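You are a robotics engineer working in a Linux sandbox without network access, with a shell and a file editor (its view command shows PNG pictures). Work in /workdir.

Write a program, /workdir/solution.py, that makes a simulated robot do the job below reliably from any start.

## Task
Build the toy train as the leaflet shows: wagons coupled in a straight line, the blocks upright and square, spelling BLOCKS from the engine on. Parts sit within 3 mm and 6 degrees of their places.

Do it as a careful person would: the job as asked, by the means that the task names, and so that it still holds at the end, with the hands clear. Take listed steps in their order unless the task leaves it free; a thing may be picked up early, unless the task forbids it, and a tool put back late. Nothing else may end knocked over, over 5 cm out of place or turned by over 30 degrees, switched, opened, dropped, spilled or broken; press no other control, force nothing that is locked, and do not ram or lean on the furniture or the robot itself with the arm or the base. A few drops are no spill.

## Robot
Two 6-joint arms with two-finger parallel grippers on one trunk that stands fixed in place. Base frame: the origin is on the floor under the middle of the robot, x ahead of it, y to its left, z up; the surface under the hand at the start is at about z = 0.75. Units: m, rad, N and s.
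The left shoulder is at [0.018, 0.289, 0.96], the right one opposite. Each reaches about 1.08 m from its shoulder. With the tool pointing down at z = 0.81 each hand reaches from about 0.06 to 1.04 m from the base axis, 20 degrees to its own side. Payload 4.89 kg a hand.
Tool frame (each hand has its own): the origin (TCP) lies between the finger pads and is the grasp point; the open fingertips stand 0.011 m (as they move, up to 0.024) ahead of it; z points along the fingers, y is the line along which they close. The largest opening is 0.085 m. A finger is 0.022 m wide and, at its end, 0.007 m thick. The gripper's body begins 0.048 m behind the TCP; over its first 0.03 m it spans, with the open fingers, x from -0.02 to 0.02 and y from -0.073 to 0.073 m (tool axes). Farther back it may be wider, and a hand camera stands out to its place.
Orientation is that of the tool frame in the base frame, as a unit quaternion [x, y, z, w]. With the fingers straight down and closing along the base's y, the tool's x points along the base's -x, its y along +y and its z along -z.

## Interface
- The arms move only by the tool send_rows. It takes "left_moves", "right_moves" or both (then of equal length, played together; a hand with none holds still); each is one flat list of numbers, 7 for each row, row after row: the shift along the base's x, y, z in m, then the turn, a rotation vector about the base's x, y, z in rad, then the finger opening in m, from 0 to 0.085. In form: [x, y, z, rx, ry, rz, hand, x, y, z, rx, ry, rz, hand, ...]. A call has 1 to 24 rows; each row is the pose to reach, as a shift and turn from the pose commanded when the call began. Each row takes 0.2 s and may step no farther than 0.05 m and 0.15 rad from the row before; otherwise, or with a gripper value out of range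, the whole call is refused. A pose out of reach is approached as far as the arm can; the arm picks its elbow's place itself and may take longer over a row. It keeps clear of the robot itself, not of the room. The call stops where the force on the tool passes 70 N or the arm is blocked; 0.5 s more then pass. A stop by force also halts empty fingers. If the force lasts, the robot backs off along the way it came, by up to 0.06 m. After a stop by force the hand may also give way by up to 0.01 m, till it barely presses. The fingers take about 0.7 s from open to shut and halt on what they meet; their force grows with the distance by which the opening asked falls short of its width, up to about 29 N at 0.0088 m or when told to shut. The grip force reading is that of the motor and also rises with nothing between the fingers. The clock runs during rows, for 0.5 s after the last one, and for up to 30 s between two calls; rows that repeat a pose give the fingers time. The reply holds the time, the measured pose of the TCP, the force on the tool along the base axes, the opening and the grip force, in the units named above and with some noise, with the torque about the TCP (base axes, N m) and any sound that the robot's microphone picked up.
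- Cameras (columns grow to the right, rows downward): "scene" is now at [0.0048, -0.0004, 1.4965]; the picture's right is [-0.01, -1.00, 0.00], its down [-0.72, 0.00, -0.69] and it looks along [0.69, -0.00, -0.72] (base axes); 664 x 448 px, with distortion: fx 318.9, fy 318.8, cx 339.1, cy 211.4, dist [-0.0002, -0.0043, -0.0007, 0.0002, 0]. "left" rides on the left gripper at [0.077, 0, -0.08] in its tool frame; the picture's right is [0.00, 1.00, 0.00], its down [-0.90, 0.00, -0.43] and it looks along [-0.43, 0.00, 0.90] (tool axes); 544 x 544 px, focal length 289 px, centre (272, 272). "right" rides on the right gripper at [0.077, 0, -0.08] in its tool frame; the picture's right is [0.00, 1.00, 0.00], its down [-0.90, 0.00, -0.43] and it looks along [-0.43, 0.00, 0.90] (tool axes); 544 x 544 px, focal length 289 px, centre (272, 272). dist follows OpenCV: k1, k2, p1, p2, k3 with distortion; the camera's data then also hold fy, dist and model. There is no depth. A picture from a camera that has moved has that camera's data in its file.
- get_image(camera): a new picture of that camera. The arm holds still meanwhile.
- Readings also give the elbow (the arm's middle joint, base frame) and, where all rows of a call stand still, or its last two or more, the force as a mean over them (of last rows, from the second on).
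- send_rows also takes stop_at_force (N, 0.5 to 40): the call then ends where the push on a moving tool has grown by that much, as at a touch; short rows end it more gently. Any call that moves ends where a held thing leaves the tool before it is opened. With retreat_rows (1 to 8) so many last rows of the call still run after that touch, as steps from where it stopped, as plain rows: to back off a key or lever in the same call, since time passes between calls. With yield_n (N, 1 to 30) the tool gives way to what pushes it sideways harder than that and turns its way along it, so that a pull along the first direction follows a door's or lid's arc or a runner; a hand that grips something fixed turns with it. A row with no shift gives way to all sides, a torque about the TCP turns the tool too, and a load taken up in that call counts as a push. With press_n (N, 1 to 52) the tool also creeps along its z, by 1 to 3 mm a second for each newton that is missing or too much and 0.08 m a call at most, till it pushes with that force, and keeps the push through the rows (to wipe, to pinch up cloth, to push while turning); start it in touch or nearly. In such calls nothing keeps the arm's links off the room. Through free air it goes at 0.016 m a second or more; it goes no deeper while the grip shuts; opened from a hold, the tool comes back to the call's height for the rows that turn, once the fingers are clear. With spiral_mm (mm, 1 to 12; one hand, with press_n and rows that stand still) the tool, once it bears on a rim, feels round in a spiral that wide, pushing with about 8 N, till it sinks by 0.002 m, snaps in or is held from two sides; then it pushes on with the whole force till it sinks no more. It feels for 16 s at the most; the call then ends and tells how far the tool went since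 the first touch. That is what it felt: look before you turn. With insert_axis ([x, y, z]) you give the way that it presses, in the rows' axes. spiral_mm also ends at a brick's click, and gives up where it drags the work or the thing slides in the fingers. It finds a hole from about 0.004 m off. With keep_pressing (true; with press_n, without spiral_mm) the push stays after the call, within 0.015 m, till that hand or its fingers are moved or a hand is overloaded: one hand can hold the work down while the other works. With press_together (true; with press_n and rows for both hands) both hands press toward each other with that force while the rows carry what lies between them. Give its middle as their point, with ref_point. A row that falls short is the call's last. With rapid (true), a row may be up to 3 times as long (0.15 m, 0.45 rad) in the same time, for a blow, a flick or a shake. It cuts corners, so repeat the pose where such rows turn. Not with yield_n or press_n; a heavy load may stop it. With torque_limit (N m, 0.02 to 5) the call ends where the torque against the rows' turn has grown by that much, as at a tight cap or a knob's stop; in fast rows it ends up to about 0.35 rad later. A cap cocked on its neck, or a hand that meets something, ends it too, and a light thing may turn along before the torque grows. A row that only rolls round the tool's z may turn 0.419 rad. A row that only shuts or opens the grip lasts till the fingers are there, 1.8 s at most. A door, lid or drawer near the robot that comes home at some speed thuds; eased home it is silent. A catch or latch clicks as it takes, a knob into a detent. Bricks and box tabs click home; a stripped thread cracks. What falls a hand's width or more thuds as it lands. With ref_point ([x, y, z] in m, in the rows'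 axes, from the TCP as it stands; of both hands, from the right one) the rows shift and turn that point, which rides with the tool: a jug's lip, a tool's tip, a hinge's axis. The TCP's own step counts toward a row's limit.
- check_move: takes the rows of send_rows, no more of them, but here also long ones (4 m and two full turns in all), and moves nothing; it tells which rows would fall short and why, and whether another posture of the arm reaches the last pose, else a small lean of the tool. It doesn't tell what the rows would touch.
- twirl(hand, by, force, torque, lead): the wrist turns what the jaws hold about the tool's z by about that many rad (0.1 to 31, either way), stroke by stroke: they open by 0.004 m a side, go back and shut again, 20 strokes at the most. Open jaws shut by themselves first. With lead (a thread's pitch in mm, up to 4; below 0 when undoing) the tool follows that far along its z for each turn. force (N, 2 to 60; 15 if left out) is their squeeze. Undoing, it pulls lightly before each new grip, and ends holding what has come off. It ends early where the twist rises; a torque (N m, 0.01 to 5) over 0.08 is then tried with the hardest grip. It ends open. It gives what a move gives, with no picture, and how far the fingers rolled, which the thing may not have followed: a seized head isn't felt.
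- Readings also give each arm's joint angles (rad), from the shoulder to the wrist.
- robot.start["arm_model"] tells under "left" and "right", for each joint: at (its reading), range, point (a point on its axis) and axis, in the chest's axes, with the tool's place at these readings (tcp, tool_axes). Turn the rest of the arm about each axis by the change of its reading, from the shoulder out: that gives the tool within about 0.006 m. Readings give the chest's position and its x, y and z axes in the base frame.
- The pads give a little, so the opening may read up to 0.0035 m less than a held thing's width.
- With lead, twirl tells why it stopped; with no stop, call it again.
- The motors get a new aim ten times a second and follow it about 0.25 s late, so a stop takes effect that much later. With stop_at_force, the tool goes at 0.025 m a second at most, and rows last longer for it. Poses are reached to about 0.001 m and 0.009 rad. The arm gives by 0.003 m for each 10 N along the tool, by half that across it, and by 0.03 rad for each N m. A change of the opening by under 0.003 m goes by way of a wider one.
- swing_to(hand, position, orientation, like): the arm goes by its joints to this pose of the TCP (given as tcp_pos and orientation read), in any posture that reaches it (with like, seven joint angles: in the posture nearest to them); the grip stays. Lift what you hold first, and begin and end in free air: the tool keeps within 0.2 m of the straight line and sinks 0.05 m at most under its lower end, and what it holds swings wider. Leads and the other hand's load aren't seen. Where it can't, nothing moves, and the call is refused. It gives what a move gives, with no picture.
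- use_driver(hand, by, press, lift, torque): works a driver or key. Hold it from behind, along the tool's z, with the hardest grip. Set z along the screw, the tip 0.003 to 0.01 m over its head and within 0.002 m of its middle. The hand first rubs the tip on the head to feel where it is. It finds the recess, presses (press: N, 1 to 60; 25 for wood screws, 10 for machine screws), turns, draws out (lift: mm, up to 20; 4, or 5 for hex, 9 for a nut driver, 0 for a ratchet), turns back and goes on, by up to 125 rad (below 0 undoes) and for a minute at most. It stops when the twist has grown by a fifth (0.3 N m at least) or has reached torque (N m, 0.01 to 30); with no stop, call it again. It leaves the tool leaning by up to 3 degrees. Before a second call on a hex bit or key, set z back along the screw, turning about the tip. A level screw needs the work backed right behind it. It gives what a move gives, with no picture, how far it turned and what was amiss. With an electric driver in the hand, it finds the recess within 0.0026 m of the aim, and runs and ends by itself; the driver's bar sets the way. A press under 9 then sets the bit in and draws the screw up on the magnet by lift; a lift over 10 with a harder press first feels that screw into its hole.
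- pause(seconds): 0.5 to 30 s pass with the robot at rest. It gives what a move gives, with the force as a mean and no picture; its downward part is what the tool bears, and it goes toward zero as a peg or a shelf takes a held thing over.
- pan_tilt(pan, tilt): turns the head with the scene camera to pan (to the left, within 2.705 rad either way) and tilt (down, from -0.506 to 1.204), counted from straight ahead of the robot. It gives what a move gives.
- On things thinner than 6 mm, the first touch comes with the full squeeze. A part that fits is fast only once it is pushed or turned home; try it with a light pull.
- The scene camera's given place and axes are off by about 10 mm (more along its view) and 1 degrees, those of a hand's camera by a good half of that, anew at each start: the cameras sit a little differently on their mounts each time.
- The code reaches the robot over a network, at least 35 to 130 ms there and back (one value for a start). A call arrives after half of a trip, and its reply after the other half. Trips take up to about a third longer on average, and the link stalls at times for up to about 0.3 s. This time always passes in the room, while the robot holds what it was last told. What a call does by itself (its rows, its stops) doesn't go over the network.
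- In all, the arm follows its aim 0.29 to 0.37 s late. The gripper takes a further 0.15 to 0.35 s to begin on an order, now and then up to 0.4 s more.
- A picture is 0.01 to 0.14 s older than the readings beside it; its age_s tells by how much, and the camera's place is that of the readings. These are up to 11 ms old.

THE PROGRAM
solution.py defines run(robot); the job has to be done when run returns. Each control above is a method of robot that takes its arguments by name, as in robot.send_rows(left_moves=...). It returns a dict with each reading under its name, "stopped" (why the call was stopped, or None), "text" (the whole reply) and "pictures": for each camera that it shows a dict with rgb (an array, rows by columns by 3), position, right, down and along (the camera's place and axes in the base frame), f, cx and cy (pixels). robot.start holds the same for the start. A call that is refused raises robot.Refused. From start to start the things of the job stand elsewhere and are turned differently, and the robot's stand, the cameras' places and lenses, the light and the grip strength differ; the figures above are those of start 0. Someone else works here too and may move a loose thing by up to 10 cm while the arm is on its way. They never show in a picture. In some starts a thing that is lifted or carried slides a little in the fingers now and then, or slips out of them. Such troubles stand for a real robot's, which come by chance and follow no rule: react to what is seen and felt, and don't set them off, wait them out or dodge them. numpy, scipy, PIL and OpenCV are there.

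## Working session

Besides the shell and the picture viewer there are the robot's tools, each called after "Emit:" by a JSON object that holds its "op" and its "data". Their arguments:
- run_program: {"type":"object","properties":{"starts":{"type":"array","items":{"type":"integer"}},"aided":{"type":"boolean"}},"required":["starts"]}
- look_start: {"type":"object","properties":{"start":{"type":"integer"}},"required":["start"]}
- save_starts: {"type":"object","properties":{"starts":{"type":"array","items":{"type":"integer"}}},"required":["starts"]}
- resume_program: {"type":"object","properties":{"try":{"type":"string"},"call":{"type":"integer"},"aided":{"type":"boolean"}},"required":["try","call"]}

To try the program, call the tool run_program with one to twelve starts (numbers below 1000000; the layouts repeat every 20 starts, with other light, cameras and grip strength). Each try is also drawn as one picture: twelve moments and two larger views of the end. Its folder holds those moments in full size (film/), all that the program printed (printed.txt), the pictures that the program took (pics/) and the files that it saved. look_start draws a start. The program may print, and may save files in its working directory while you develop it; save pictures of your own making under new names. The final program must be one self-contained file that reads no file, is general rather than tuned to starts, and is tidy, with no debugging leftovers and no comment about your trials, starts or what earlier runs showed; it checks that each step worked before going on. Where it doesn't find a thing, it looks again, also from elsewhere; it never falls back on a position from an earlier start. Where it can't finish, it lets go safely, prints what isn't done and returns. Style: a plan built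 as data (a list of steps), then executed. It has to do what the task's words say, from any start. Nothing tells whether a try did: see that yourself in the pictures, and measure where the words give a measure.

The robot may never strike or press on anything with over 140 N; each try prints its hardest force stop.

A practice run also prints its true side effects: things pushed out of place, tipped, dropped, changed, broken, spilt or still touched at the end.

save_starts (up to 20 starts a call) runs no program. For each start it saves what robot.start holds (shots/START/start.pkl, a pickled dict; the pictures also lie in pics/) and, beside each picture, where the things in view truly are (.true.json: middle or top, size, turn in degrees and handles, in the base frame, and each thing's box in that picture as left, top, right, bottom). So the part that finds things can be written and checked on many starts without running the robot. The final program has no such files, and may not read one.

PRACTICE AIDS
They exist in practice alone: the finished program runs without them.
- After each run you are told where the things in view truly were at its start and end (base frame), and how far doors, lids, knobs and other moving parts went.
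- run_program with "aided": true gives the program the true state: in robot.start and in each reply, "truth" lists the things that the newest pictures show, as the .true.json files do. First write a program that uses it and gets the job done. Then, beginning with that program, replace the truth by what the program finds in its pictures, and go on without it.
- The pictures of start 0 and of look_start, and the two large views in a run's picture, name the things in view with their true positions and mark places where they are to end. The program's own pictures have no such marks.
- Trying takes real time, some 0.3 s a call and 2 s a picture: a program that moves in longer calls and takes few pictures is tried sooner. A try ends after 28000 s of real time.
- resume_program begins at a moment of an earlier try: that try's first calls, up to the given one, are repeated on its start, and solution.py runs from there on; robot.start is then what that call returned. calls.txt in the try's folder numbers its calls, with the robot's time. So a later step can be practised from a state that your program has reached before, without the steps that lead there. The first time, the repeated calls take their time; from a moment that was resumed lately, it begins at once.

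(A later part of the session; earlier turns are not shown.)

```bash
cd /workdir && cat solution.py
```

```text
"""Build the toy train of the leaflet on the work board.

The hand cameras are calibrated on the board, the parts are found by fitting their shapes to
the pictures, and then the steps of PLAN are carried out and checked one by one.
Poses are 4 x 4 matrices in the base frame and in metres; shapes are written in millimetres.
"""
import itertools
from collections import Counter
from dataclasses import dataclass
from functools import lru_cache

import cv2
import numpy as np
from scipy.linalg import block_diag
from scipy.spatial import ConvexHull
from scipy.spatial.distance import cdist
from scipy.spatial.transform import Rotation

MM = 1e-3
DEG = np.pi / 180
UP = np.array([0.0, 0.0, 1.0])


# ---------------------------------------------------------------- poses

def turn(rotvec):
    return cv2.Rodrigues(np.asarray(rotvec, float))[0]


def rotvec_of(R):
    return Rotation.from_matrix(R).as_rotvec()


def pose(p=(0, 0, 0), R=np.eye(3)):
    T = np.eye(4)
    T[:3, :3], T[:3, 3] = R, p
    return T


def level(x, y, z, yaw=0.0):
    return pose((x, y, z), turn((0, 0, yaw)))


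def inverse(T):
    return np.linalg.inv(T)


def apply(T, points):
    return np.asarray(points) @ T[:3, :3].T + T[:3, 3]


def shifted(T, shift):
    return pose(T[:3, 3] + shift, T[:3, :3])


def turned_about(T, point, R):
    return pose(point + R @ (T[:3, 3] - point), R @ T[:3, :3])


def unit(v):
    return v / np.maximum(np.linalg.norm(v, axis=-1, keepdims=True), 1e-12)


def angle_between(a, b):
    return float(np.arccos(np.clip(np.dot(a, b), -1, 1)))


def swing(a, b):
    """The shortest rotation vector that takes direction a to direction b."""
    return unit(np.cross(a, b)) * angle_between(a, b)


def is_near(A, B, distance, angle):
    return (np.linalg.norm(A[:3, 3] - B[:3, 3]) < distance
            and np.sum(A[:3, :3] * B[:3, :3]) > 1 + 2 * np.cos(angle))


def yaw_of(T):
    return float(np.arctan2(T[1, 0], T[0, 0]))


def grid(*axes):
    return np.stack(np.meshgrid(*axes, indexing="ij"), -1).reshape(-1, len(axes))


# ---------------------------------------------------------------- shapes

SIGNS = grid(*[(-1.0, 1.0)] * 3)
OCTANT = unit(np.array([(a, b, 4.0 - a - b) for a in range(5) for b in range(5 - a)]))


class Solid:
    """A convex piece of one paint: fine vertices for outlines, a few planes for rays and gaps."""

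    def __init__(self, fine, coarse, paint):
        self.vertices, self.paint = fine * MM, paint
        self.planes = np.unique(ConvexHull(coarse * MM).equations.round(6), axis=0)
        self.centre = (self.vertices.min(0) + self.vertices.max(0)) / 2
        self.radius = np.linalg.norm(coarse * MM - self.centre, axis=1).max()

    def distance(self, points):
        return (points @ self.planes[:, :3].T + self.planes[:, 3]).max(1)


def box(centre, size, rounding, paint):
    half = np.array(size) / 2
    fine = (SIGNS[:, None] * (half - rounding + rounding * OCTANT)).reshape(-1, 3)
    coarse = SIGNS * (half - 0.1 * rounding)
    if rounding > 3:
        coarse = (SIGNS[:, None] * (half - 0.6 * rounding * (1 - np.eye(3)))).reshape(-1, 3)
    return Solid(fine + centre, coarse + centre, paint)


def rod(centre, profile, paint, axis=2):
    """A body of revolution from its (radius, height) profile."""
    def rings(count):
        a = np.arange(count) * 2 * np.pi / count
        points = np.vstack([np.c_[r * np.cos(a), r * np.sin(a), 0 * a + h] for r, h in profile])
        return np.roll(points, axis - 2, axis=1) + centre
    return Solid(rings(32), rings(12), paint)


def hole(x, z, side=1):
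    return rod((x, 0, z), [(5.4, -0.5 * side), (5.4, 0.05 * side)], "hole")


def bore(x, height):
    return [hole(x, height), hole(x, 0, -1)]


def peg(x, foot, top, radius=5.0):
    return rod((x, 0, 0), [(radius, foot), (radius, top - 2), (radius - 1.6, top)], "wood")


def running_gear(paint):
    tyre = [(15.2, -4.5), (17, -2.7), (17, 2.7), (15.2, 4.5)]
    wheels = [rod((x, y, 17), tyre, paint, axis=1) for x in (-46, 46) for y in (-30, 30)]
    return [box((0, 0, 20), (140, 50, 16), 2, "wood"), *wheels,
            box((81, 0, 15), (26, 18, 6), 0.5, "wood"), peg(85, 18, 36, 4.0)]


LYING = turn((np.pi / 2, 0, 0))
ON_END = turn((0, np.pi / 2, 0))
INVERTED = turn((np.pi, 0, 0))


@dataclass(eq=False)
class Shape:
    """A kind of part. Its origin is the middle of its underside; x points to the train's tail."""
    solids: list
    size: tuple                 # of the body that the fingers take, mm
    middle: float               # height of that body's middle, mm
    reach_in: float             # how far the fingertips go past the middle, mm
    symmetry: int               # equal turns about z; 0 for a round part
    rests: tuple = ()           # the ways it can lie, other than upright
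    two_sided: bool = False     # top and bottom are alike
    marking: str = ""           # key of MARKINGS for the picture on its four sides

    def __post_init__(self):
        self.vertices = np.vstack([s.vertices for s in self.solids])
        self.centre = np.array([0, 0, self.middle * MM])
        self.radius = np.linalg.norm(self.vertices - self.centre, axis=1).max()
        self.height = self.vertices[:, 2].max()
        self.is_vehicle = self.symmetry == 1
        samples = grid(*[np.linspace(a, b, int((b - a) / 0.006) + 2)
                         for a, b in zip(self.vertices.min(0), self.vertices.max(0))])
        depth = np.min([s.distance(samples) for s in self.solids], axis=0)
        self.skin = samples[np.abs(depth + 0.002) < 0.0035]

    def overturned(self, T):
        return T @ turned_about(np.eye(4), self.centre, INVERTED)

    def twins(self, T):
        """The poses in which the part looks and serves the same as in T."""
        count = self.symmetry or 12
        spins = [T @ level(0, 0, 0, 2 * np.pi * k / count) for k in range(count)]
        return spins + [self.overturned(P) for P in spins if self.two_sided]

    def nearest_twin(self, T, model):
        if self.symmetry == 0:
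            spin = T[:3, :3].T @ model[:3, :3]
            return T @ level(0, 0, 0, np.arctan2(spin[1, 0] - spin[0, 1], spin[0, 0] + spin[1, 1]))
        return max(self.twins(T), key=lambda P: np.sum(P[:3, :3] * model[:3, :3]))


def toppled(angle):
    """How a vehicle can lie: on the wheels of one side, or rolled on until its pegs touch."""
    return tuple(turn((roll * DEG, 0, 0)) for roll in (90, -90, angle, -angle))


def block(paint, letter):
    return Shape([box((0, 0, 18), (36, 36, 36), 2, paint), *bore(0, 36)], (36, 36, 36), 18, 8, 4,
                 two_sided=letter == "O", marking=letter)


WAGON = Shape([*running_gear("black"), peg(-47, 28, 56), peg(0, 28, 56), peg(47, 28, 56),
               rod((-88, 0, 0), [(12, 20), (12, 28)], "black"),
               box((-74, 0, 24), (8, 14, 8), 0.3, "black")], (140, 50, 16), 20, 9, 1, toppled(142))
SHAPES = {
    "chassis": Shape([*running_gear("red"), peg(-48, 28, 80), peg(-14, 28, 73), peg(40, 28, 84)],
                     (140, 50, 16), 20, 7, 1, toppled(122)),
    "wagon 1": WAGON,
    "wagon 2": WAGON,
    "block B": block("pink", "B"),
    "block L": block("orange", "L"),
    "block O": block("yellow", "O"),
    "block C": block("green", "C"),
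    "block K": block("blue", "K"),
    "block S": block("purple", "S"),
    "cab": Shape([box((0, 0, 23), (42, 42, 46), 2.3, "red"), *bore(0, 46),
                  box((0, 0, 30.6), (42.3, 27, 19.5), 0.1, "window"),
                  box((0, 0, 30.6), (27, 42.3, 19.5), 0.1, "window")], (42, 42, 46), 23, 9, 4,
                 (LYING,), marking="window"),
    "boiler": Shape([box((0, 0, 17), (69.6, 38, 34), 6, "black"), *bore(-17, 34), *bore(17, 34)],
                    (70, 38, 34), 17, 7, 2, (LYING, ON_END), two_sided=True),
    "roof": Shape([box((0, 0, 8), (52, 52, 16), 4, "white"), *bore(0, 16)], (52, 52, 16), 8, 5, 4,
                  (LYING,), two_sided=True),
    "funnel": Shape([rod((0, 0, 0), [(11, 0), (11, 26)], "grey"),
                     rod((0, 0, 0), [(11, 24.8), (14, 30), (14, 32)], "grey"), *bore(0, 32)],
                    (28, 28, 32), 16, 7, 0, (turn((84 * DEG, 0, 0)), INVERTED)),
    "dome": Shape([rod((0, 0, 0), [(11.5, 0), (12, 0.5), (12, 13.6), (11.1, 16.8), (8.5, 19.5),
                                   (4.6, 21.4), (1.5, 21.9)], "yellow"), hole(0, 0, -1)],
                  (24, 24, 22), 11, 8, 0, (LYING, INVERTED)),
}
BOARD = Shape([box((0, 0, -0.2), (376, 856, 0.4), 0.01, "board")], (400, 880, 9), 0, 0, 2)
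BOARD_HALF = np.array(BOARD.size[:2]) * MM / 2
BOARD_THICKNESS = BOARD.size[2] * MM
PIN = np.array([85, 0, 36]) * MM
RING = np.array([-88, 0, 20]) * MM


# ---------------------------------------------------------------- the hand

CAMERA = pose((0.077, 0, -0.08), turn((0, -25.5 * DEG, 0)) @ turn(np.pi / 2 * UP))
MAX_OPENING = 0.085


def fingertip(opening):
    """How far the fingertips stand ahead of the TCP."""
    return np.sqrt(0.0572 ** 2 - (opening / 2 - 0.0049) ** 2) - 0.0321


def bar(a, b, thickness, width):
    """A finger link between two (y, z) joints of the tool frame."""
    rim = np.array([(np.cos(t), np.sin(t)) for t in np.arange(8) * np.pi / 4]) * thickness / 2
    side = np.vstack([np.add(a, rim), np.add(b, rim)])
    points = np.vstack([np.c_[np.full(len(side), x), side] for x in (-width / 2, width / 2)])
    return Solid(points, points, "hand")


@lru_cache(maxsize=None)
def gripper(opening_mm):
    """The solids of the hand in the tool frame, and points spread over their faces."""
    half, tip = opening_mm / 2, fingertip(opening_mm * MM) / MM
    lean = np.arcsin((half - 4.9) / 57.2) + 60 * DEG
    solids = [box((0, 0, -62), (40, 30, 26), 0.1, "hand"),
              rod((0, 0, 0), [(38, -150), (38, -84), (24, -64)], "hand"),
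              box((-43, 0, -103), (26, 36, 42), 0.1, "hand")]
    for s in (-1, 1):
        inner, outer = (s * (half + 7.8), tip - 44.8), (s * (half + 25.7), tip - 51.3)
        knuckle = (s * (30.6 + 32.1 * np.sin(lean)), -83.4 + 32.1 * np.cos(lean))
        solids += [box((0, s * (half + 3.7), tip - 19), (22, 7.4, 38), 0.1, "hand"),
                   bar((s * (half + 8), tip - 11), (s * (half + 9), tip - 42), 10, 15),
                   bar(inner, outer, 13, 17), bar((s * 12.7, -76.9), inner, 13, 39),
                   bar(knuckle, outer, 13, 28), bar((s * 30.6, -83.4), knuckle, 16, 28)]
    points = []
    for solid in solids + [box((80, 0, -94), (44, 36, 44), 0.1, "hand")]:
        low, high = solid.vertices.min(0), solid.vertices.max(0)
        step = 0.0055 if high[2] > 0 else 0.01
        samples = grid(*[np.linspace(a, b, int((b - a) / step) + 2) for a, b in zip(low, high)])
        points.append(samples[np.abs(solid.distance(samples) + 0.001) < 0.002])
    return solids, np.vstack(points)


# ---------------------------------------------------------------- pictures

# Colours relative to the board's, as (log R/G, log B/G, log brightness):
# share of the picture, mean, then the covariance's Cholesky factor row by row.
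COLOURS = [
    ("board", 0.6, (0.005, -0.020, -0.34), (0.029, -0.003, 0.028, -0.039, 0.024, 0.149)),
    ("board", 5.4, (0.000, 0.001, -0.05), (0.021, -0.003, 0.025, -0.002, 0.009, 0.118)),
    ("table", 0.8, (0.343, -0.419, -0.05), (0.022, -0.008, 0.034, 0.028, 0.037, 0.147)),
    ("table", 4.2, (0.329, -0.366, 0.14), (0.026, -0.020, 0.036, -0.029, 0.022, 0.114)),
    ("wood", 0.8, (0.311, -0.467, -0.11), (0.033, -0.037, 0.047, -0.048, 0.007, 0.183)),
    ("wood", 2.2, (0.280, -0.437, 0.29), (0.036, -0.018, 0.034, -0.043, 0.020, 0.120)),
    ("neutral", 1.0, (0.127, -0.172, 0.54), (0.022, -0.006, 0.030, -0.011, 0.022, 0.189)),
    ("neutral", 2.0, (0.113, -0.140, -0.47), (0.037, -0.032, 0.039, 0.064, -0.103, 0.362)),
    ("red", 1.0, (0.869, -0.234, -0.23), (0.090, -0.018, 0.049, -0.074, -0.074, 0.248)),
    ("pink", 1.0, (0.498, -0.004, 0.23), (0.058, 0.003, 0.039, -0.025, -0.073, 0.239)),
    ("pink", 0.3, (0.595, -0.080, -0.27), (0.025, -0.015, 0.025, 0.000, 0.000, 0.150)),
    ("orange", 1.0, (0.554, -0.671, -0.09), (0.058, -0.067, 0.080, -0.138, -0.115, 0.222)),
    ("orange", 0.4, (0.440, -0.560, 0.19), (0.035, -0.020, 0.040, -0.020, 0.020, 0.080)),
    ("yellow", 0.4, (0.220, -0.810, 0.27), (0.030, -0.020, 0.060, -0.010, 0.030, 0.080)),
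    ("yellow", 1.0, (0.265, -0.920, 0.12), (0.043, -0.088, 0.103, -0.122, 0.018, 0.179)),
    ("yellow", 1.0, (0.324, -1.004, -0.28), (0.036, -0.074, 0.098, 0.067, -0.022, 0.292)),
    ("green", 1.0, (-0.326, -0.537, -0.14), (0.065, 0.032, 0.045, 0.129, -0.105, 0.202)),
    ("blue", 1.0, (-0.296, 0.185, -0.09), (0.072, -0.027, 0.033, 0.037, 0.029, 0.263)),
    ("purple", 1.0, (0.347, 0.289, 0.01), (0.035, 0.030, 0.038, 0.010, -0.037, 0.246)),
]
FEATURES = np.float32([(1, -1, 0), (0, -1, 1), (1 / 3, 1 / 3, 1 / 3)]).T
CLIPPED = 246
VIVID = ("red", "pink", "orange", "yellow", "green", "blue", "purple")
# What stands on the four sides of a part: height of its middle, width and height in mm,
# and its rows from the top as patterns of 16 bits.
MARKINGS = {
    "B": (18, 12.8, 25.6, "0000 7FF0 FFFC FFFC FFFE FFFE FE7E 7E7E 7E7E 7E7E 7E7E 7E7E 7FFE 7FFC 7FF8 7FFC "
                          "7FFE 7EFE 7E7E 7E7E 7E7F 7E7F 7E7F 7E7E 7E7E 7FFE 7FFE 7FFE 7FFC 7FF8 7FF0 0000"),
    "L": (18, 12.8, 25.6, "0000 " + 24 * "3F00 " + 6 * "3FFC " + "0000"),
    "O": (18, 12.8, 25.6, "0000 07E0 1FF8 3FFC 7FFE 7FFE 7FFE 7E7E 7E7E 7E7E 7E7E 7E7E 7E7E 7E7E 7E7E 7E7E "
                          "7E7E 7E7E 7E7E 7E7E 7E7E 7E7E 7E7E 7E7E 7E7E 7FFE 7FFE 7FFE 3FFC 1FF8 07E0 0000"),
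    "C": (18, 12.8, 25.6, "0000 07E0 1FF8 3FFC 3FFE 7FFE 7FFE 7E7E 7E7E 7E7E 7E7E 7E7E 7E7E 7E00 7E00 7E00 "
                          "7E00 7E00 7E7E 7E7E 7E7E 7E7E 7E7E 7E7E 7E7E 7FFE 7FFE 7FFE 3FFC 1FF8 07F0 0000"),
    "K": (18, 12.8, 25.6, "0000 FE7E FE7E FEFE FEFE FEFC FEFC FFFC FFFC FFF8 FFF8 FFF8 FFF8 FFF8 FFF0 FFF0 "
                          "FFF8 FFF8 FFF8 FFFC FFFC FFFC FEFC FEFE FEFE FEFE FEFE FE7F FE7F FE7F FE7F 0000"),
    "S": (18, 12.8, 25.6, "0000 0FF0 3FF8 3FFC 7FFC 7FFE 7FFE FE7E FE7E FE7E 7F00 7F80 7FC0 3FE0 1FF0 0FF8 "
                          "07FC 03FE 01FE 7EFE FE7E FE7E FE7E FE7E 7E7E 7FFE 7FFE 7FFC 3FFC 1FF8 0FF0 0000"),
    "window": (30.6, 26.5, 19, 12 * "FFFF "),
}
SEEN = 0.45         # a fit that scores this much is taken for the part
SURE = 0.7          # with this much no better one is looked for
GONE = 0.2          # with less, even a part that was on a peg is no longer there


def log_ratios(image, reference):
    return np.float32(np.log(image + 10) - np.log(reference + 10))


def paint_evidence(image, reference):
    """For each paint, how likely each pixel shows it (0 to 255)."""
    logs, likely = log_ratios(image, reference), {}
    light, glaring = logs.mean(-1), np.nonzero(image.max(-1) > CLIPPED)
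    seen, clipped = logs[glaring], image[glaring] > CLIPPED
    for paint, share, mean, factor in COLOURS:
        # A clipped channel may be as bright as this paint would have it.
        tint = np.array([mean[0], 0, mean[1]])
< truncated lines 336-1671 >
...------------------------------------------- picking and putting

    def grasp(self, name, move):
        """Close the fingers on a part; returns its pose in the tool frame."""
        arm, scene, shape = move.arm, self.scene, SHAPES[name]
        planned = scene.poses[name]
        self.focus, self.inspected = scene.centre(name), False
        arm.opening = move.pick.opening
        self.travel(arm, shifted(planned @ move.hold, HOVER * move.pick.away))
        self.confirm(name, [self.look(arm)], "is not where it was")
        found = shape.nearest_twin(scene.poses[name], planned)
        if np.abs(twist_between(shape, planned, found)).max() > 5:
            raise Setback(f"the {name} has moved")
        for distance in (HOVER / 2, 0):
            self.approach(arm, shifted(found @ move.hold, distance * move.pick.away))
        arm.set_fingers(move.width - 0.014)
        if not -0.009 < arm.width - move.width < 0.0035:
            raise Setback(f"the fingers did not close on the {name}")
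        # The pads centre and square the part, but leave it where it is along them.
        twist = twist_between(shape, inverse(move.hold), inverse(arm.tool) @ found)
        return twisted(shape, inverse(move.hold), twist * (1, 0, 1, 0, 1, 0))

    def pick(self, name, move):
        """Lift a part and read its markings from close by; lay it back if it was misjudged."""
        arm, scene, shape = move.arm, self.scene, SHAPES[name]
        arm.held, arm.grip = name, self.grasp(name, move)
        taken_at, lay = arm.tool, scene.poses[name]
        scene.put(name, arm.tool @ arm.grip)
        self.go(arm, shifted(arm.tool, HOVER * UP))
        view = self.look(arm)
        if shape.marking and is_overturned(shape, scene.poses[name], view):
            arm.move(taken_at, stride=0.005, stop_at_force=TOUCH)
            scene.put(name, shape.overturned(lay))
            self.release(arm, move.pick.opening)
            raise Setback(f"the {name} lies the other way up than it seemed")

    def put(self, move, step=None):
        """Set the held part down at the transfer's target, or at its place in the train."""
        arm, scene = move.arm, self.scene
        name, shape = arm.held, SHAPES[arm.held]
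        entry, host = (step.entry * MM, step.host) if step else (0, "")

        def goal():
            T = shape.nearest_twin(self.goal(step), move.target) if host else move.target
            return shape.nearest_twin(T, T @ move.hold @ arm.grip) if shape.symmetry == 0 else T

        def tool_at(height):
            return shifted(goal() @ inverse(arm.grip), height * UP)

        def is_lined_up():
            self.look(arm)
            error = twist_between(shape, scene.poses[name], shape.nearest_twin(goal(), scene.poses[name]))
            return np.hypot(*error[:2]) < 1.2 and np.abs(error[3:]).max() < 1.5

        hover = max(entry + 0.04, 0.06)
        self.travel(arm, tool_at(hover))
        self.focus = goal()[:3, 3]
        for _ in range(4):
            view = self.look(arm)
            if host and scene.track(host, [view]) is False:
                raise Setback(f"the {host} is not where it was")
            for _ in range(3 if host else 0):
                self.approach(arm, tool_at(entry + 0.006))
                if is_lined_up():
                    break
                self.go(arm, tool_at(entry + 0.018))
            arm.move(tool_at(entry + 0.003), tool_at(-0.003), stride=0.005, stop_at_force=TOUCH)
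            if not arm.is_squeezing:
                raise Setback(f"the {name} slipped out of the fingers")
            if (arm.tool @ arm.grip)[2, 3] - goal()[2, 3] < (0.0025 if host else 0.006):
                break
            self.go(arm, shifted(arm.tool, (tool_at(hover)[2, 3] - arm.tool[2, 3]) * UP))
        else:
            raise Setback(f"the {name} does not go down to its place")
        scene.put(name, goal(), None if shape.is_vehicle else host)
        self.release(arm, move.put.opening)
        self.confirm(name, [self.look(arm)], "did not stay where it was put", host)

    def release(self, arm, opening):
        arm.set_fingers(opening)
        arm.held = None
        self.go(arm, shifted(arm.tool, HOVER * UP))

    def make_room(self, name):
        """Slide the train aside if a part lies so close to it that it cannot be gripped."""
        for vehicle, shift, handle, move in self.planner.evasions(name):
            self.grasp(handle, move)
            self.approach(move.arm, shifted(move.arm.tool, shift), SLIDE)
            self.scene.put(vehicle, shifted(self.scene.poses[vehicle], shift))
            self.release(move.arm, move.put.opening)
            return

    def set_aside(self, arm):
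        """Put the held part down at a free place, as it lies in the fingers, to be found anew."""
        name, scene, planner = arm.held, self.scene, self.planner
        scene.put(name, arm.tool @ arm.grip)
        hold, options = inverse(arm.grip), []
        for (cost, T), spare in itertools.product(planner.stages(name), (0.003, 0.015)):
            stance = planner.stance(arm, name, shifted(T, spare * UP), hold, arm.width)
            if stance:
                cost += stance.cost + abs(stance.roll - arm.roll(arm.tool)) + spare / MM
                options.append((cost, T, stance))
        if not options:
            raise Impasse(f"there is no room for the {name}")
        _, T, stance = min(options, key=lambda option: option[0])
        self.travel(arm, shifted(T @ hold, 0.06 * UP))
        arm.move(shifted(T @ hold, -0.01 * UP), stride=0.005, stop_at_force=TOUCH)
        self.release(arm, stance.opening)
        scene.forget(name)

    def free_hands(self):
        """Get both hands empty, open and up."""
        scene = self.scene
        for arm in self.arms:
            if arm.held and not arm.is_squeezing:
                scene.forget(arm.held)
                arm.held, self.focus = None, np.r_[arm.tool[:2, 3], scene.board[2, 3]]
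            if not arm.held and arm.is_squeezing:
                arm.set_fingers(arm.width + 0.016)
            if arm.tool[2, 3] < scene.board[2, 3] + 0.15:
                self.go(arm, shifted(arm.tool, (scene.board[2, 3] + 0.15 - arm.tool[2, 3]) * UP))
            if arm.held:
                self.set_aside(arm)

    def recover(self, step, thoroughly):
        """After a setback: free the hands and see how things now lie."""
        self.free_hands()
        if thoroughly:
            if step.part not in self.planner.fixed:
                self.scene.forget(step.part)
            self.take_stock(self.look_everywhere())
        self.take_stock(self.look_around(self.focus), self.focus)

    # ------------------------------------------------------------ the steps

    def survey(self, step):
        """Find the board, calibrate the hand cameras on it, find the parts and choose the line."""
        views = [View(picture, None if camera == "scene" else camera)
                 for camera, picture in self.robot.start["pictures"].items()]
        board = locate_board(views, TABLE + BOARD_THICKNESS)
        for pan, tilt in ((0, 0.9), (0.4, 0.7), (-0.4, 0.7)):
            if board is None:
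                self.robot.pan_tilt(pan=pan, tilt=tilt)
                view = View(self.robot.get_image(camera="scene")["pictures"]["scene"])
                board = locate_board([view], TABLE + BOARD_THICKNESS)
        if board is None:
            raise Impasse("the work board is not in sight")
        self.scene, self.focus = Scene(board), board[:3, 3]
        self.planner = Planner(self.scene, self.arms)
        views = self.look_everywhere()
        self.scene.calibrate(views, self.arms, (24, 20, 14, 10, 6, 4, 3, 2))
        self.scene.measure_case(views)
        self.take_stock(views)
        self.scene.calibrate(views, self.arms, (3, 2, 1.5))
        self.planner.choose_line()

    def transfer(self, step):
        """Move a step's part nearer to its place, or else one part that hinders this."""
        name, scene, planner = step.part, self.scene, self.planner
        self.search([name, step.host] if step.host else [name])
        goal, move = self.goal(step), None
        hindering = [name] if scene.topmost(name) != name else []
        if SHAPES[name].is_vehicle and not hindering:
            along = apply(inverse(planner.line) @ goal, SHAPES[name].vertices)[:, 0]
            hindering = planner.lane_users((along.min(), along.max())) + planner.cornered()
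            hindering = [other for other in hindering if other != name]
        if not hindering:
            move = planner.route(name, goal)
        for _ in range(4):
            if move:
                hindering = sorted(move.pick.in_the_way | move.put.in_the_way)
            if not hindering:
                break
            moves = [(other, planner.park(other)) for other in map(scene.topmost, hindering)]
            name, move = min(moves, key=lambda item: item[1].cost if item[1] else np.inf)
            hindering = []
        if move is None:
            self.make_room(name)
            raise Setback(f"there was no way to take the {name}")
        self.pick(name, move)
        self.put(move, step if move.arrives else None)

    def inspect(self, step):
        """Look the whole train over."""
        points = [apply(self.planner.line, (x, 0, 0.03)) for x in (0.0, 0.173, 0.346)]
        points.sort(key=lambda point: self.arm_for(point).resting)
        self.take_stock([view for point in points for bearing in (-25, 40)
                         for view in self.look_from(self.arm_for(point), point, 0.25, bearing, 30)])
        self.inspected = True

    def straighten(self, step):
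        """Slide a coupled wagon into the engine's line without lifting it."""
        name, goal = step.part, self.goal(step)
        move = self.planner.in_place(name)
        if move is None:
            raise Setback(f"there is no way to take the {name}")
        arm, grip = move.arm, self.grasp(name, move)
        for _ in range(6):
            if out_of_line(arm.tool @ grip, goal) < 0.7 * MM:
                break
            self.approach(arm, goal @ inverse(grip), SLIDE)
        self.scene.put(name, self.scene.levelled(WAGON, arm.tool @ grip))
        self.release(arm, move.put.opening)

    def goal(self, step):
        """Where a step's part belongs, given where its host stands."""
        if step.action == "stand":
            return self.planner.line
        host = self.scene.poses[step.host]
        if step.action == "couple":
            return level(*apply(host, PIN * (1, 1, 0)), yaw_of(self.planner.line)) @ level(*-RING[:2], 0)
        return host @ level(step.x * MM, 0, step.z * MM)

    def is_done(self, step):
        if self.planner is None or self.planner.line is None:
            return False
        if not step.part:
            return step.action == "survey" or self.inspected
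        if not {step.part, step.host or step.part} <= self.scene.poses.keys():
            return False
        shape, T, goal = SHAPES[step.part], self.scene.poses[step.part], self.goal(step)
        error = twist_between(shape, shape.nearest_twin(goal, T), T)
        shift, angle = np.linalg.norm(error[:3]), np.linalg.norm(error[3:])
        is_level = abs(error[2]) < 2 and np.hypot(*error[3:5]) < 2
        is_loaded = bool(self.scene.load(step.part, T))
        if step.action == "stand":
            return is_level and ((shift < 12 and angle < 4) or (is_loaded and self.planner.suits(T)))
        if step.action == "couple":
            on_pin = np.linalg.norm(apply(T, RING) - apply(goal, RING)) < 4 * MM
            return is_level and on_pin and angle < (20 if is_loaded else 12)
        if step.action == "mount":
            return shift < 3 and angle < 4
        return out_of_line(T, goal) < 2 * MM

    def open_steps(self, plan):
        """The steps that are not done; what the others have built is to be left alone."""
        undone, built = [], set()
        for step in plan:
            if not self.is_done(step):
                undone.append(step)
            elif step.part:
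                built.add(step.part)
                if step.action == "stand":
                    self.planner.line = self.scene.poses[step.part]
                if step.action == "mount":
                    self.scene.put(step.part, self.scene.poses[step.part], step.host)
        if self.planner:
            self.planner.fixed = built
        return undone

    def carry_out(self, plan):
        """Work at the first open step until there is none."""
        actions = {"survey": self.survey, "stand": self.transfer, "mount": self.transfer,
                   "couple": self.transfer, "inspect": self.inspect, "straighten": self.straighten}
        tries, setbacks, finished, upset = Counter(), Counter(), set(), False
        while undone := self.open_steps(plan):
            step = undone[0]
            finished.update(plan[:plan.index(step)])
            tries[step] += 1
            if tries[step] > TRIES:
                raise Impasse(f"too many tries to {step}")
            try:
                if upset and step.action != "survey":
                    self.recover(step, thoroughly=setbacks[step] % 3 == 2)
                    setbacks[step] += 1
                elif step in finished and not self.inspected:
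                    finished.remove(step)           # no work is taken apart without a fresh look
                    self.inspect(step)
                else:
                    actions[step.action](step)
                upset = False
            except (Setback, self.robot.Refused) as setback:
                print(f"{step}: {setback}")
                upset = True

    def withdraw(self):
        """Leave the hands empty and clear; a part that can go nowhere else is lowered where it is."""
        for _ in range(3 if self.planner else 0):
            try:
                self.free_hands()
                for arm in self.arms:
                    if not arm.resting:
                        self.go(arm, *self.planner.way(arm, arm.home))
                return
            except (Setback, Impasse, self.robot.Refused) as setback:
                print(f"withdraw: {setback}")
            for arm in self.arms:
                if arm.held:
                    arm.move(shifted(arm.tool, (TABLE - arm.tool[2, 3]) * UP), stride=0.01, stop_at_force=TOUCH)
                    arm.set_fingers(arm.width + 0.016)
                    arm.held = None


def out_of_line(T, goal):
    """How far a wagon's outer pegs stand beside their places."""
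    return np.linalg.norm((apply(T, OUTER_PEGS) - apply(goal, OUTER_PEGS))[:, :2], axis=1).max()


def run(robot):
    builder = Builder(robot)
    try:
        builder.carry_out(PLAN)
    except Impasse as impasse:
        print(f"Giving up: {impasse}")
    finally:
        builder.withdraw()
    undone = builder.open_steps(PLAN)
    print("Not done: " + ", ".join(map(str, undone)) if undone else "The train is built.")
```

View /workdir/pics/side.png

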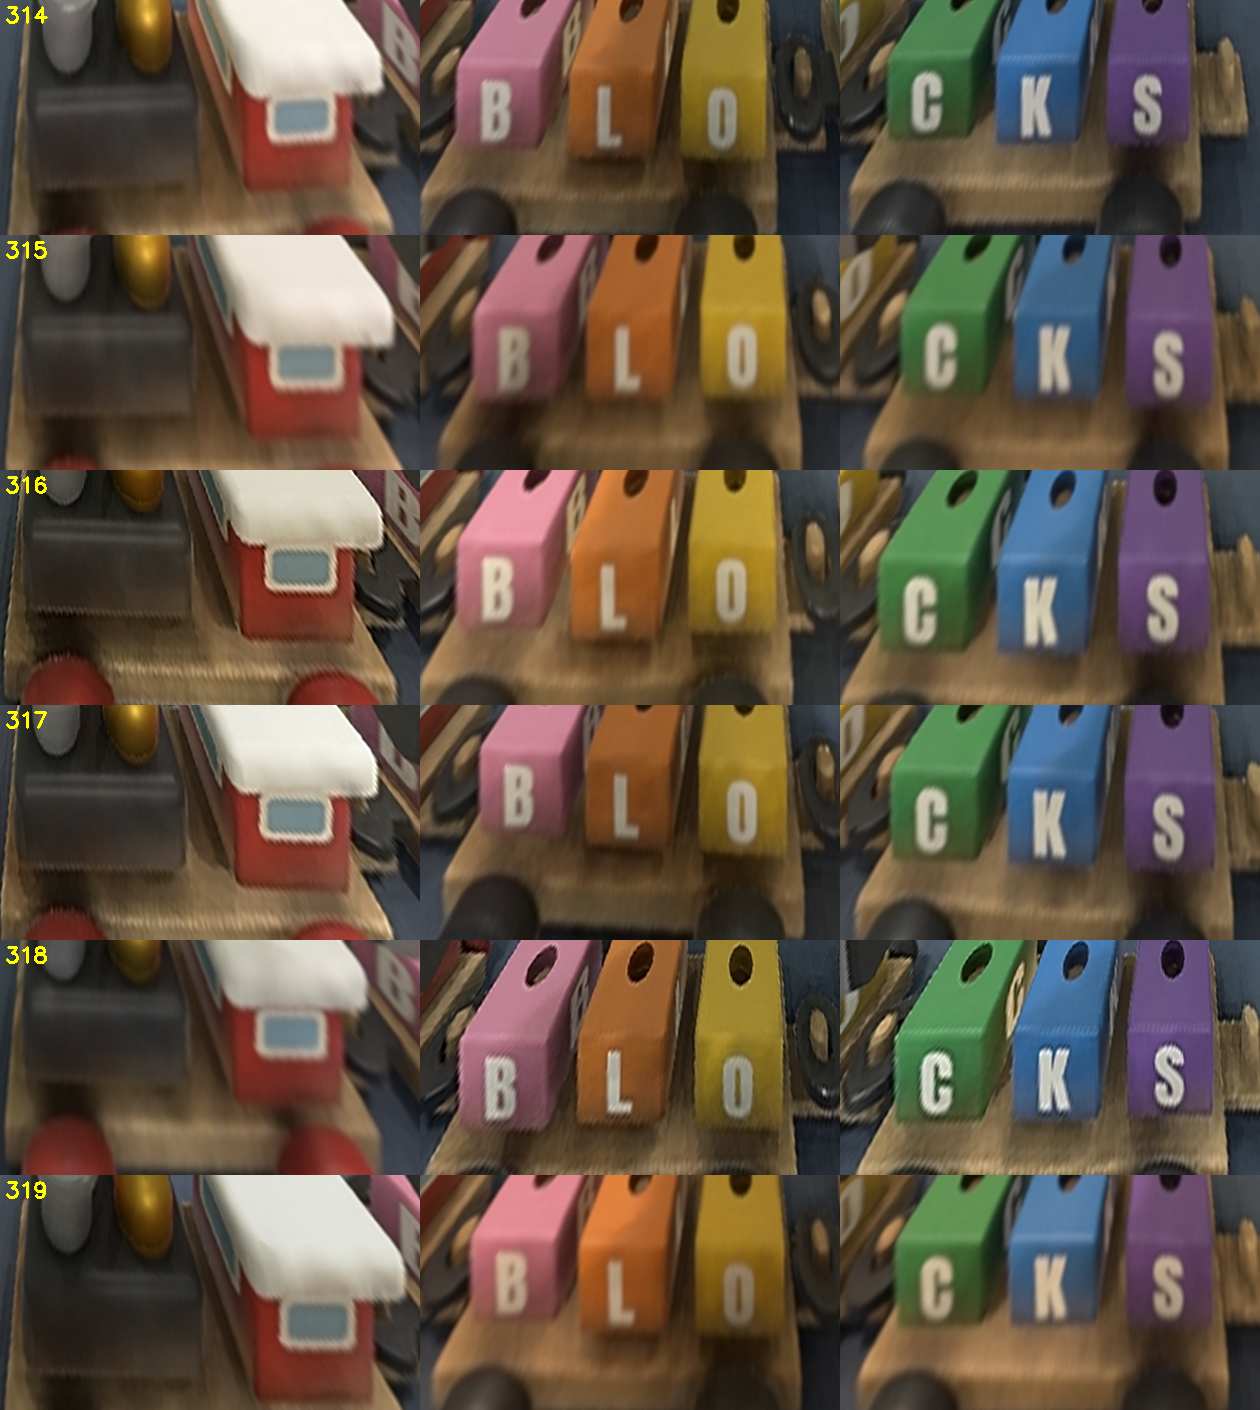

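```bash
cd /workdir && ls; ls dev; cat dev/side.py; ls tries 2>/dev/null | tail -20
```

```text
build.sh
dev
pics
runs
shots
solution.py
src
src_v1
src_v2
src_v3
src_v4
src_v5
src_v6
src_v7
start0
truth.py
xlib.py
boards.pkl
bundle.pkl
bundle.py
col.pkl
colfit.py
colfit2.py
colplot.py
colstat.py
ed.py
f.py
faces.pkl
faces.py
feat.pkl
geo.py
glyphs.pkl
held.pkl
lib.py
mont.py
scene0.pkl
scene15.pkl
scene2.pkl
scene9.pkl
show.py
side.py
stat.py
t1.py
t10.py
t11.py
t12.py
t13.py
t14.py
t15.py
t16.py
t17.py
t18.py
t19.py
t2.py
t20.py
t21.py
t22.py
t23.py
t24.py
t25.py
t26.py
t27.py
t28.py
t29.py
t3.py
t30.py
t31.py
t32.py
t33.py
t34.py
t35.py
t36.py
t37.py
t38.py
t39.py
t4.py
t40.py
t41.py
t42.py
t5.py
t6.py
t7.py
t8.py
t9.py
x_case.py
x_drop.py
x_flip.py
x_log.py
x_reach.py
x_survey.py
x_topple.py
x_wedge.py
zoom.py
import sys,glob,json,cv2,numpy as np
# args: run:x:y of the engine ...
rows=[]
for a in sys.argv[1:]:
    run,x,y=a.split(':'); x,y=float(x),float(y); fs=sorted(glob.glob(f'/workdir/runs/{run}/pics/*.png'),key=lambda f:int(f.split('/')[-1].split('_')[0]))[-6:]
    tiles=[]
    for y0,y1 in ((y+.085,y-.08),(y-.08,y-.25),(y-.25,y-.42)):
        Y,Z=np.meshgrid(np.linspace(y0,y1,420),np.linspace(.865,.755,275)); P=np.stack([0*Y+x-.018,Y,Z],-1); best=None
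        for f in fs:
            c=json.load(open(f[:-3]+'json')); c=c.get('camera',c) if isinstance(c.get('camera'),dict) else c
            L=(P-c['position'])@np.c_[c['right'],c['down'],c['along']]; uv=L[...,:2]/L[...,2:]*c['f']+(c['cx'],c['cy'])
            d=np.array(c['position'])-P.mean((0,1)); s=-d[0]/np.linalg.norm(d)**3*(((uv>0)&(uv<544)).all(-1).mean())**4
            if best is None or s>best[0]: best=(s,f,uv)
        tiles.append(cv2.remap(cv2.imread(best[1]),np.float32(best[2]),None,cv2.INTER_CUBIC))
    r=np.hstack(tiles)[20:255]; r=cv2.putText(r.copy(),run[-3:],(5,22),0,.7,(0,255,255),2); rows.append(r)
cv2.imwrite('/workdir/pics/side.png',np.vstack(rows))
```

```bash
cd /workdir && md5sum solution.py && ls runs | tail -22
```

```text
74663cd7336ee87c4c5b8f3f4b3ed980  solution.py
027_start301
027_start302
027_start303
027_start304
027_start305
027_start306
028_start223
028_start237
028_start258
029_start307
029_start308
029_start309
029_start310
029_start311
029_start312
029_start313
030_start314
030_start315
030_start316
030_start317
030_start318
030_start319
```

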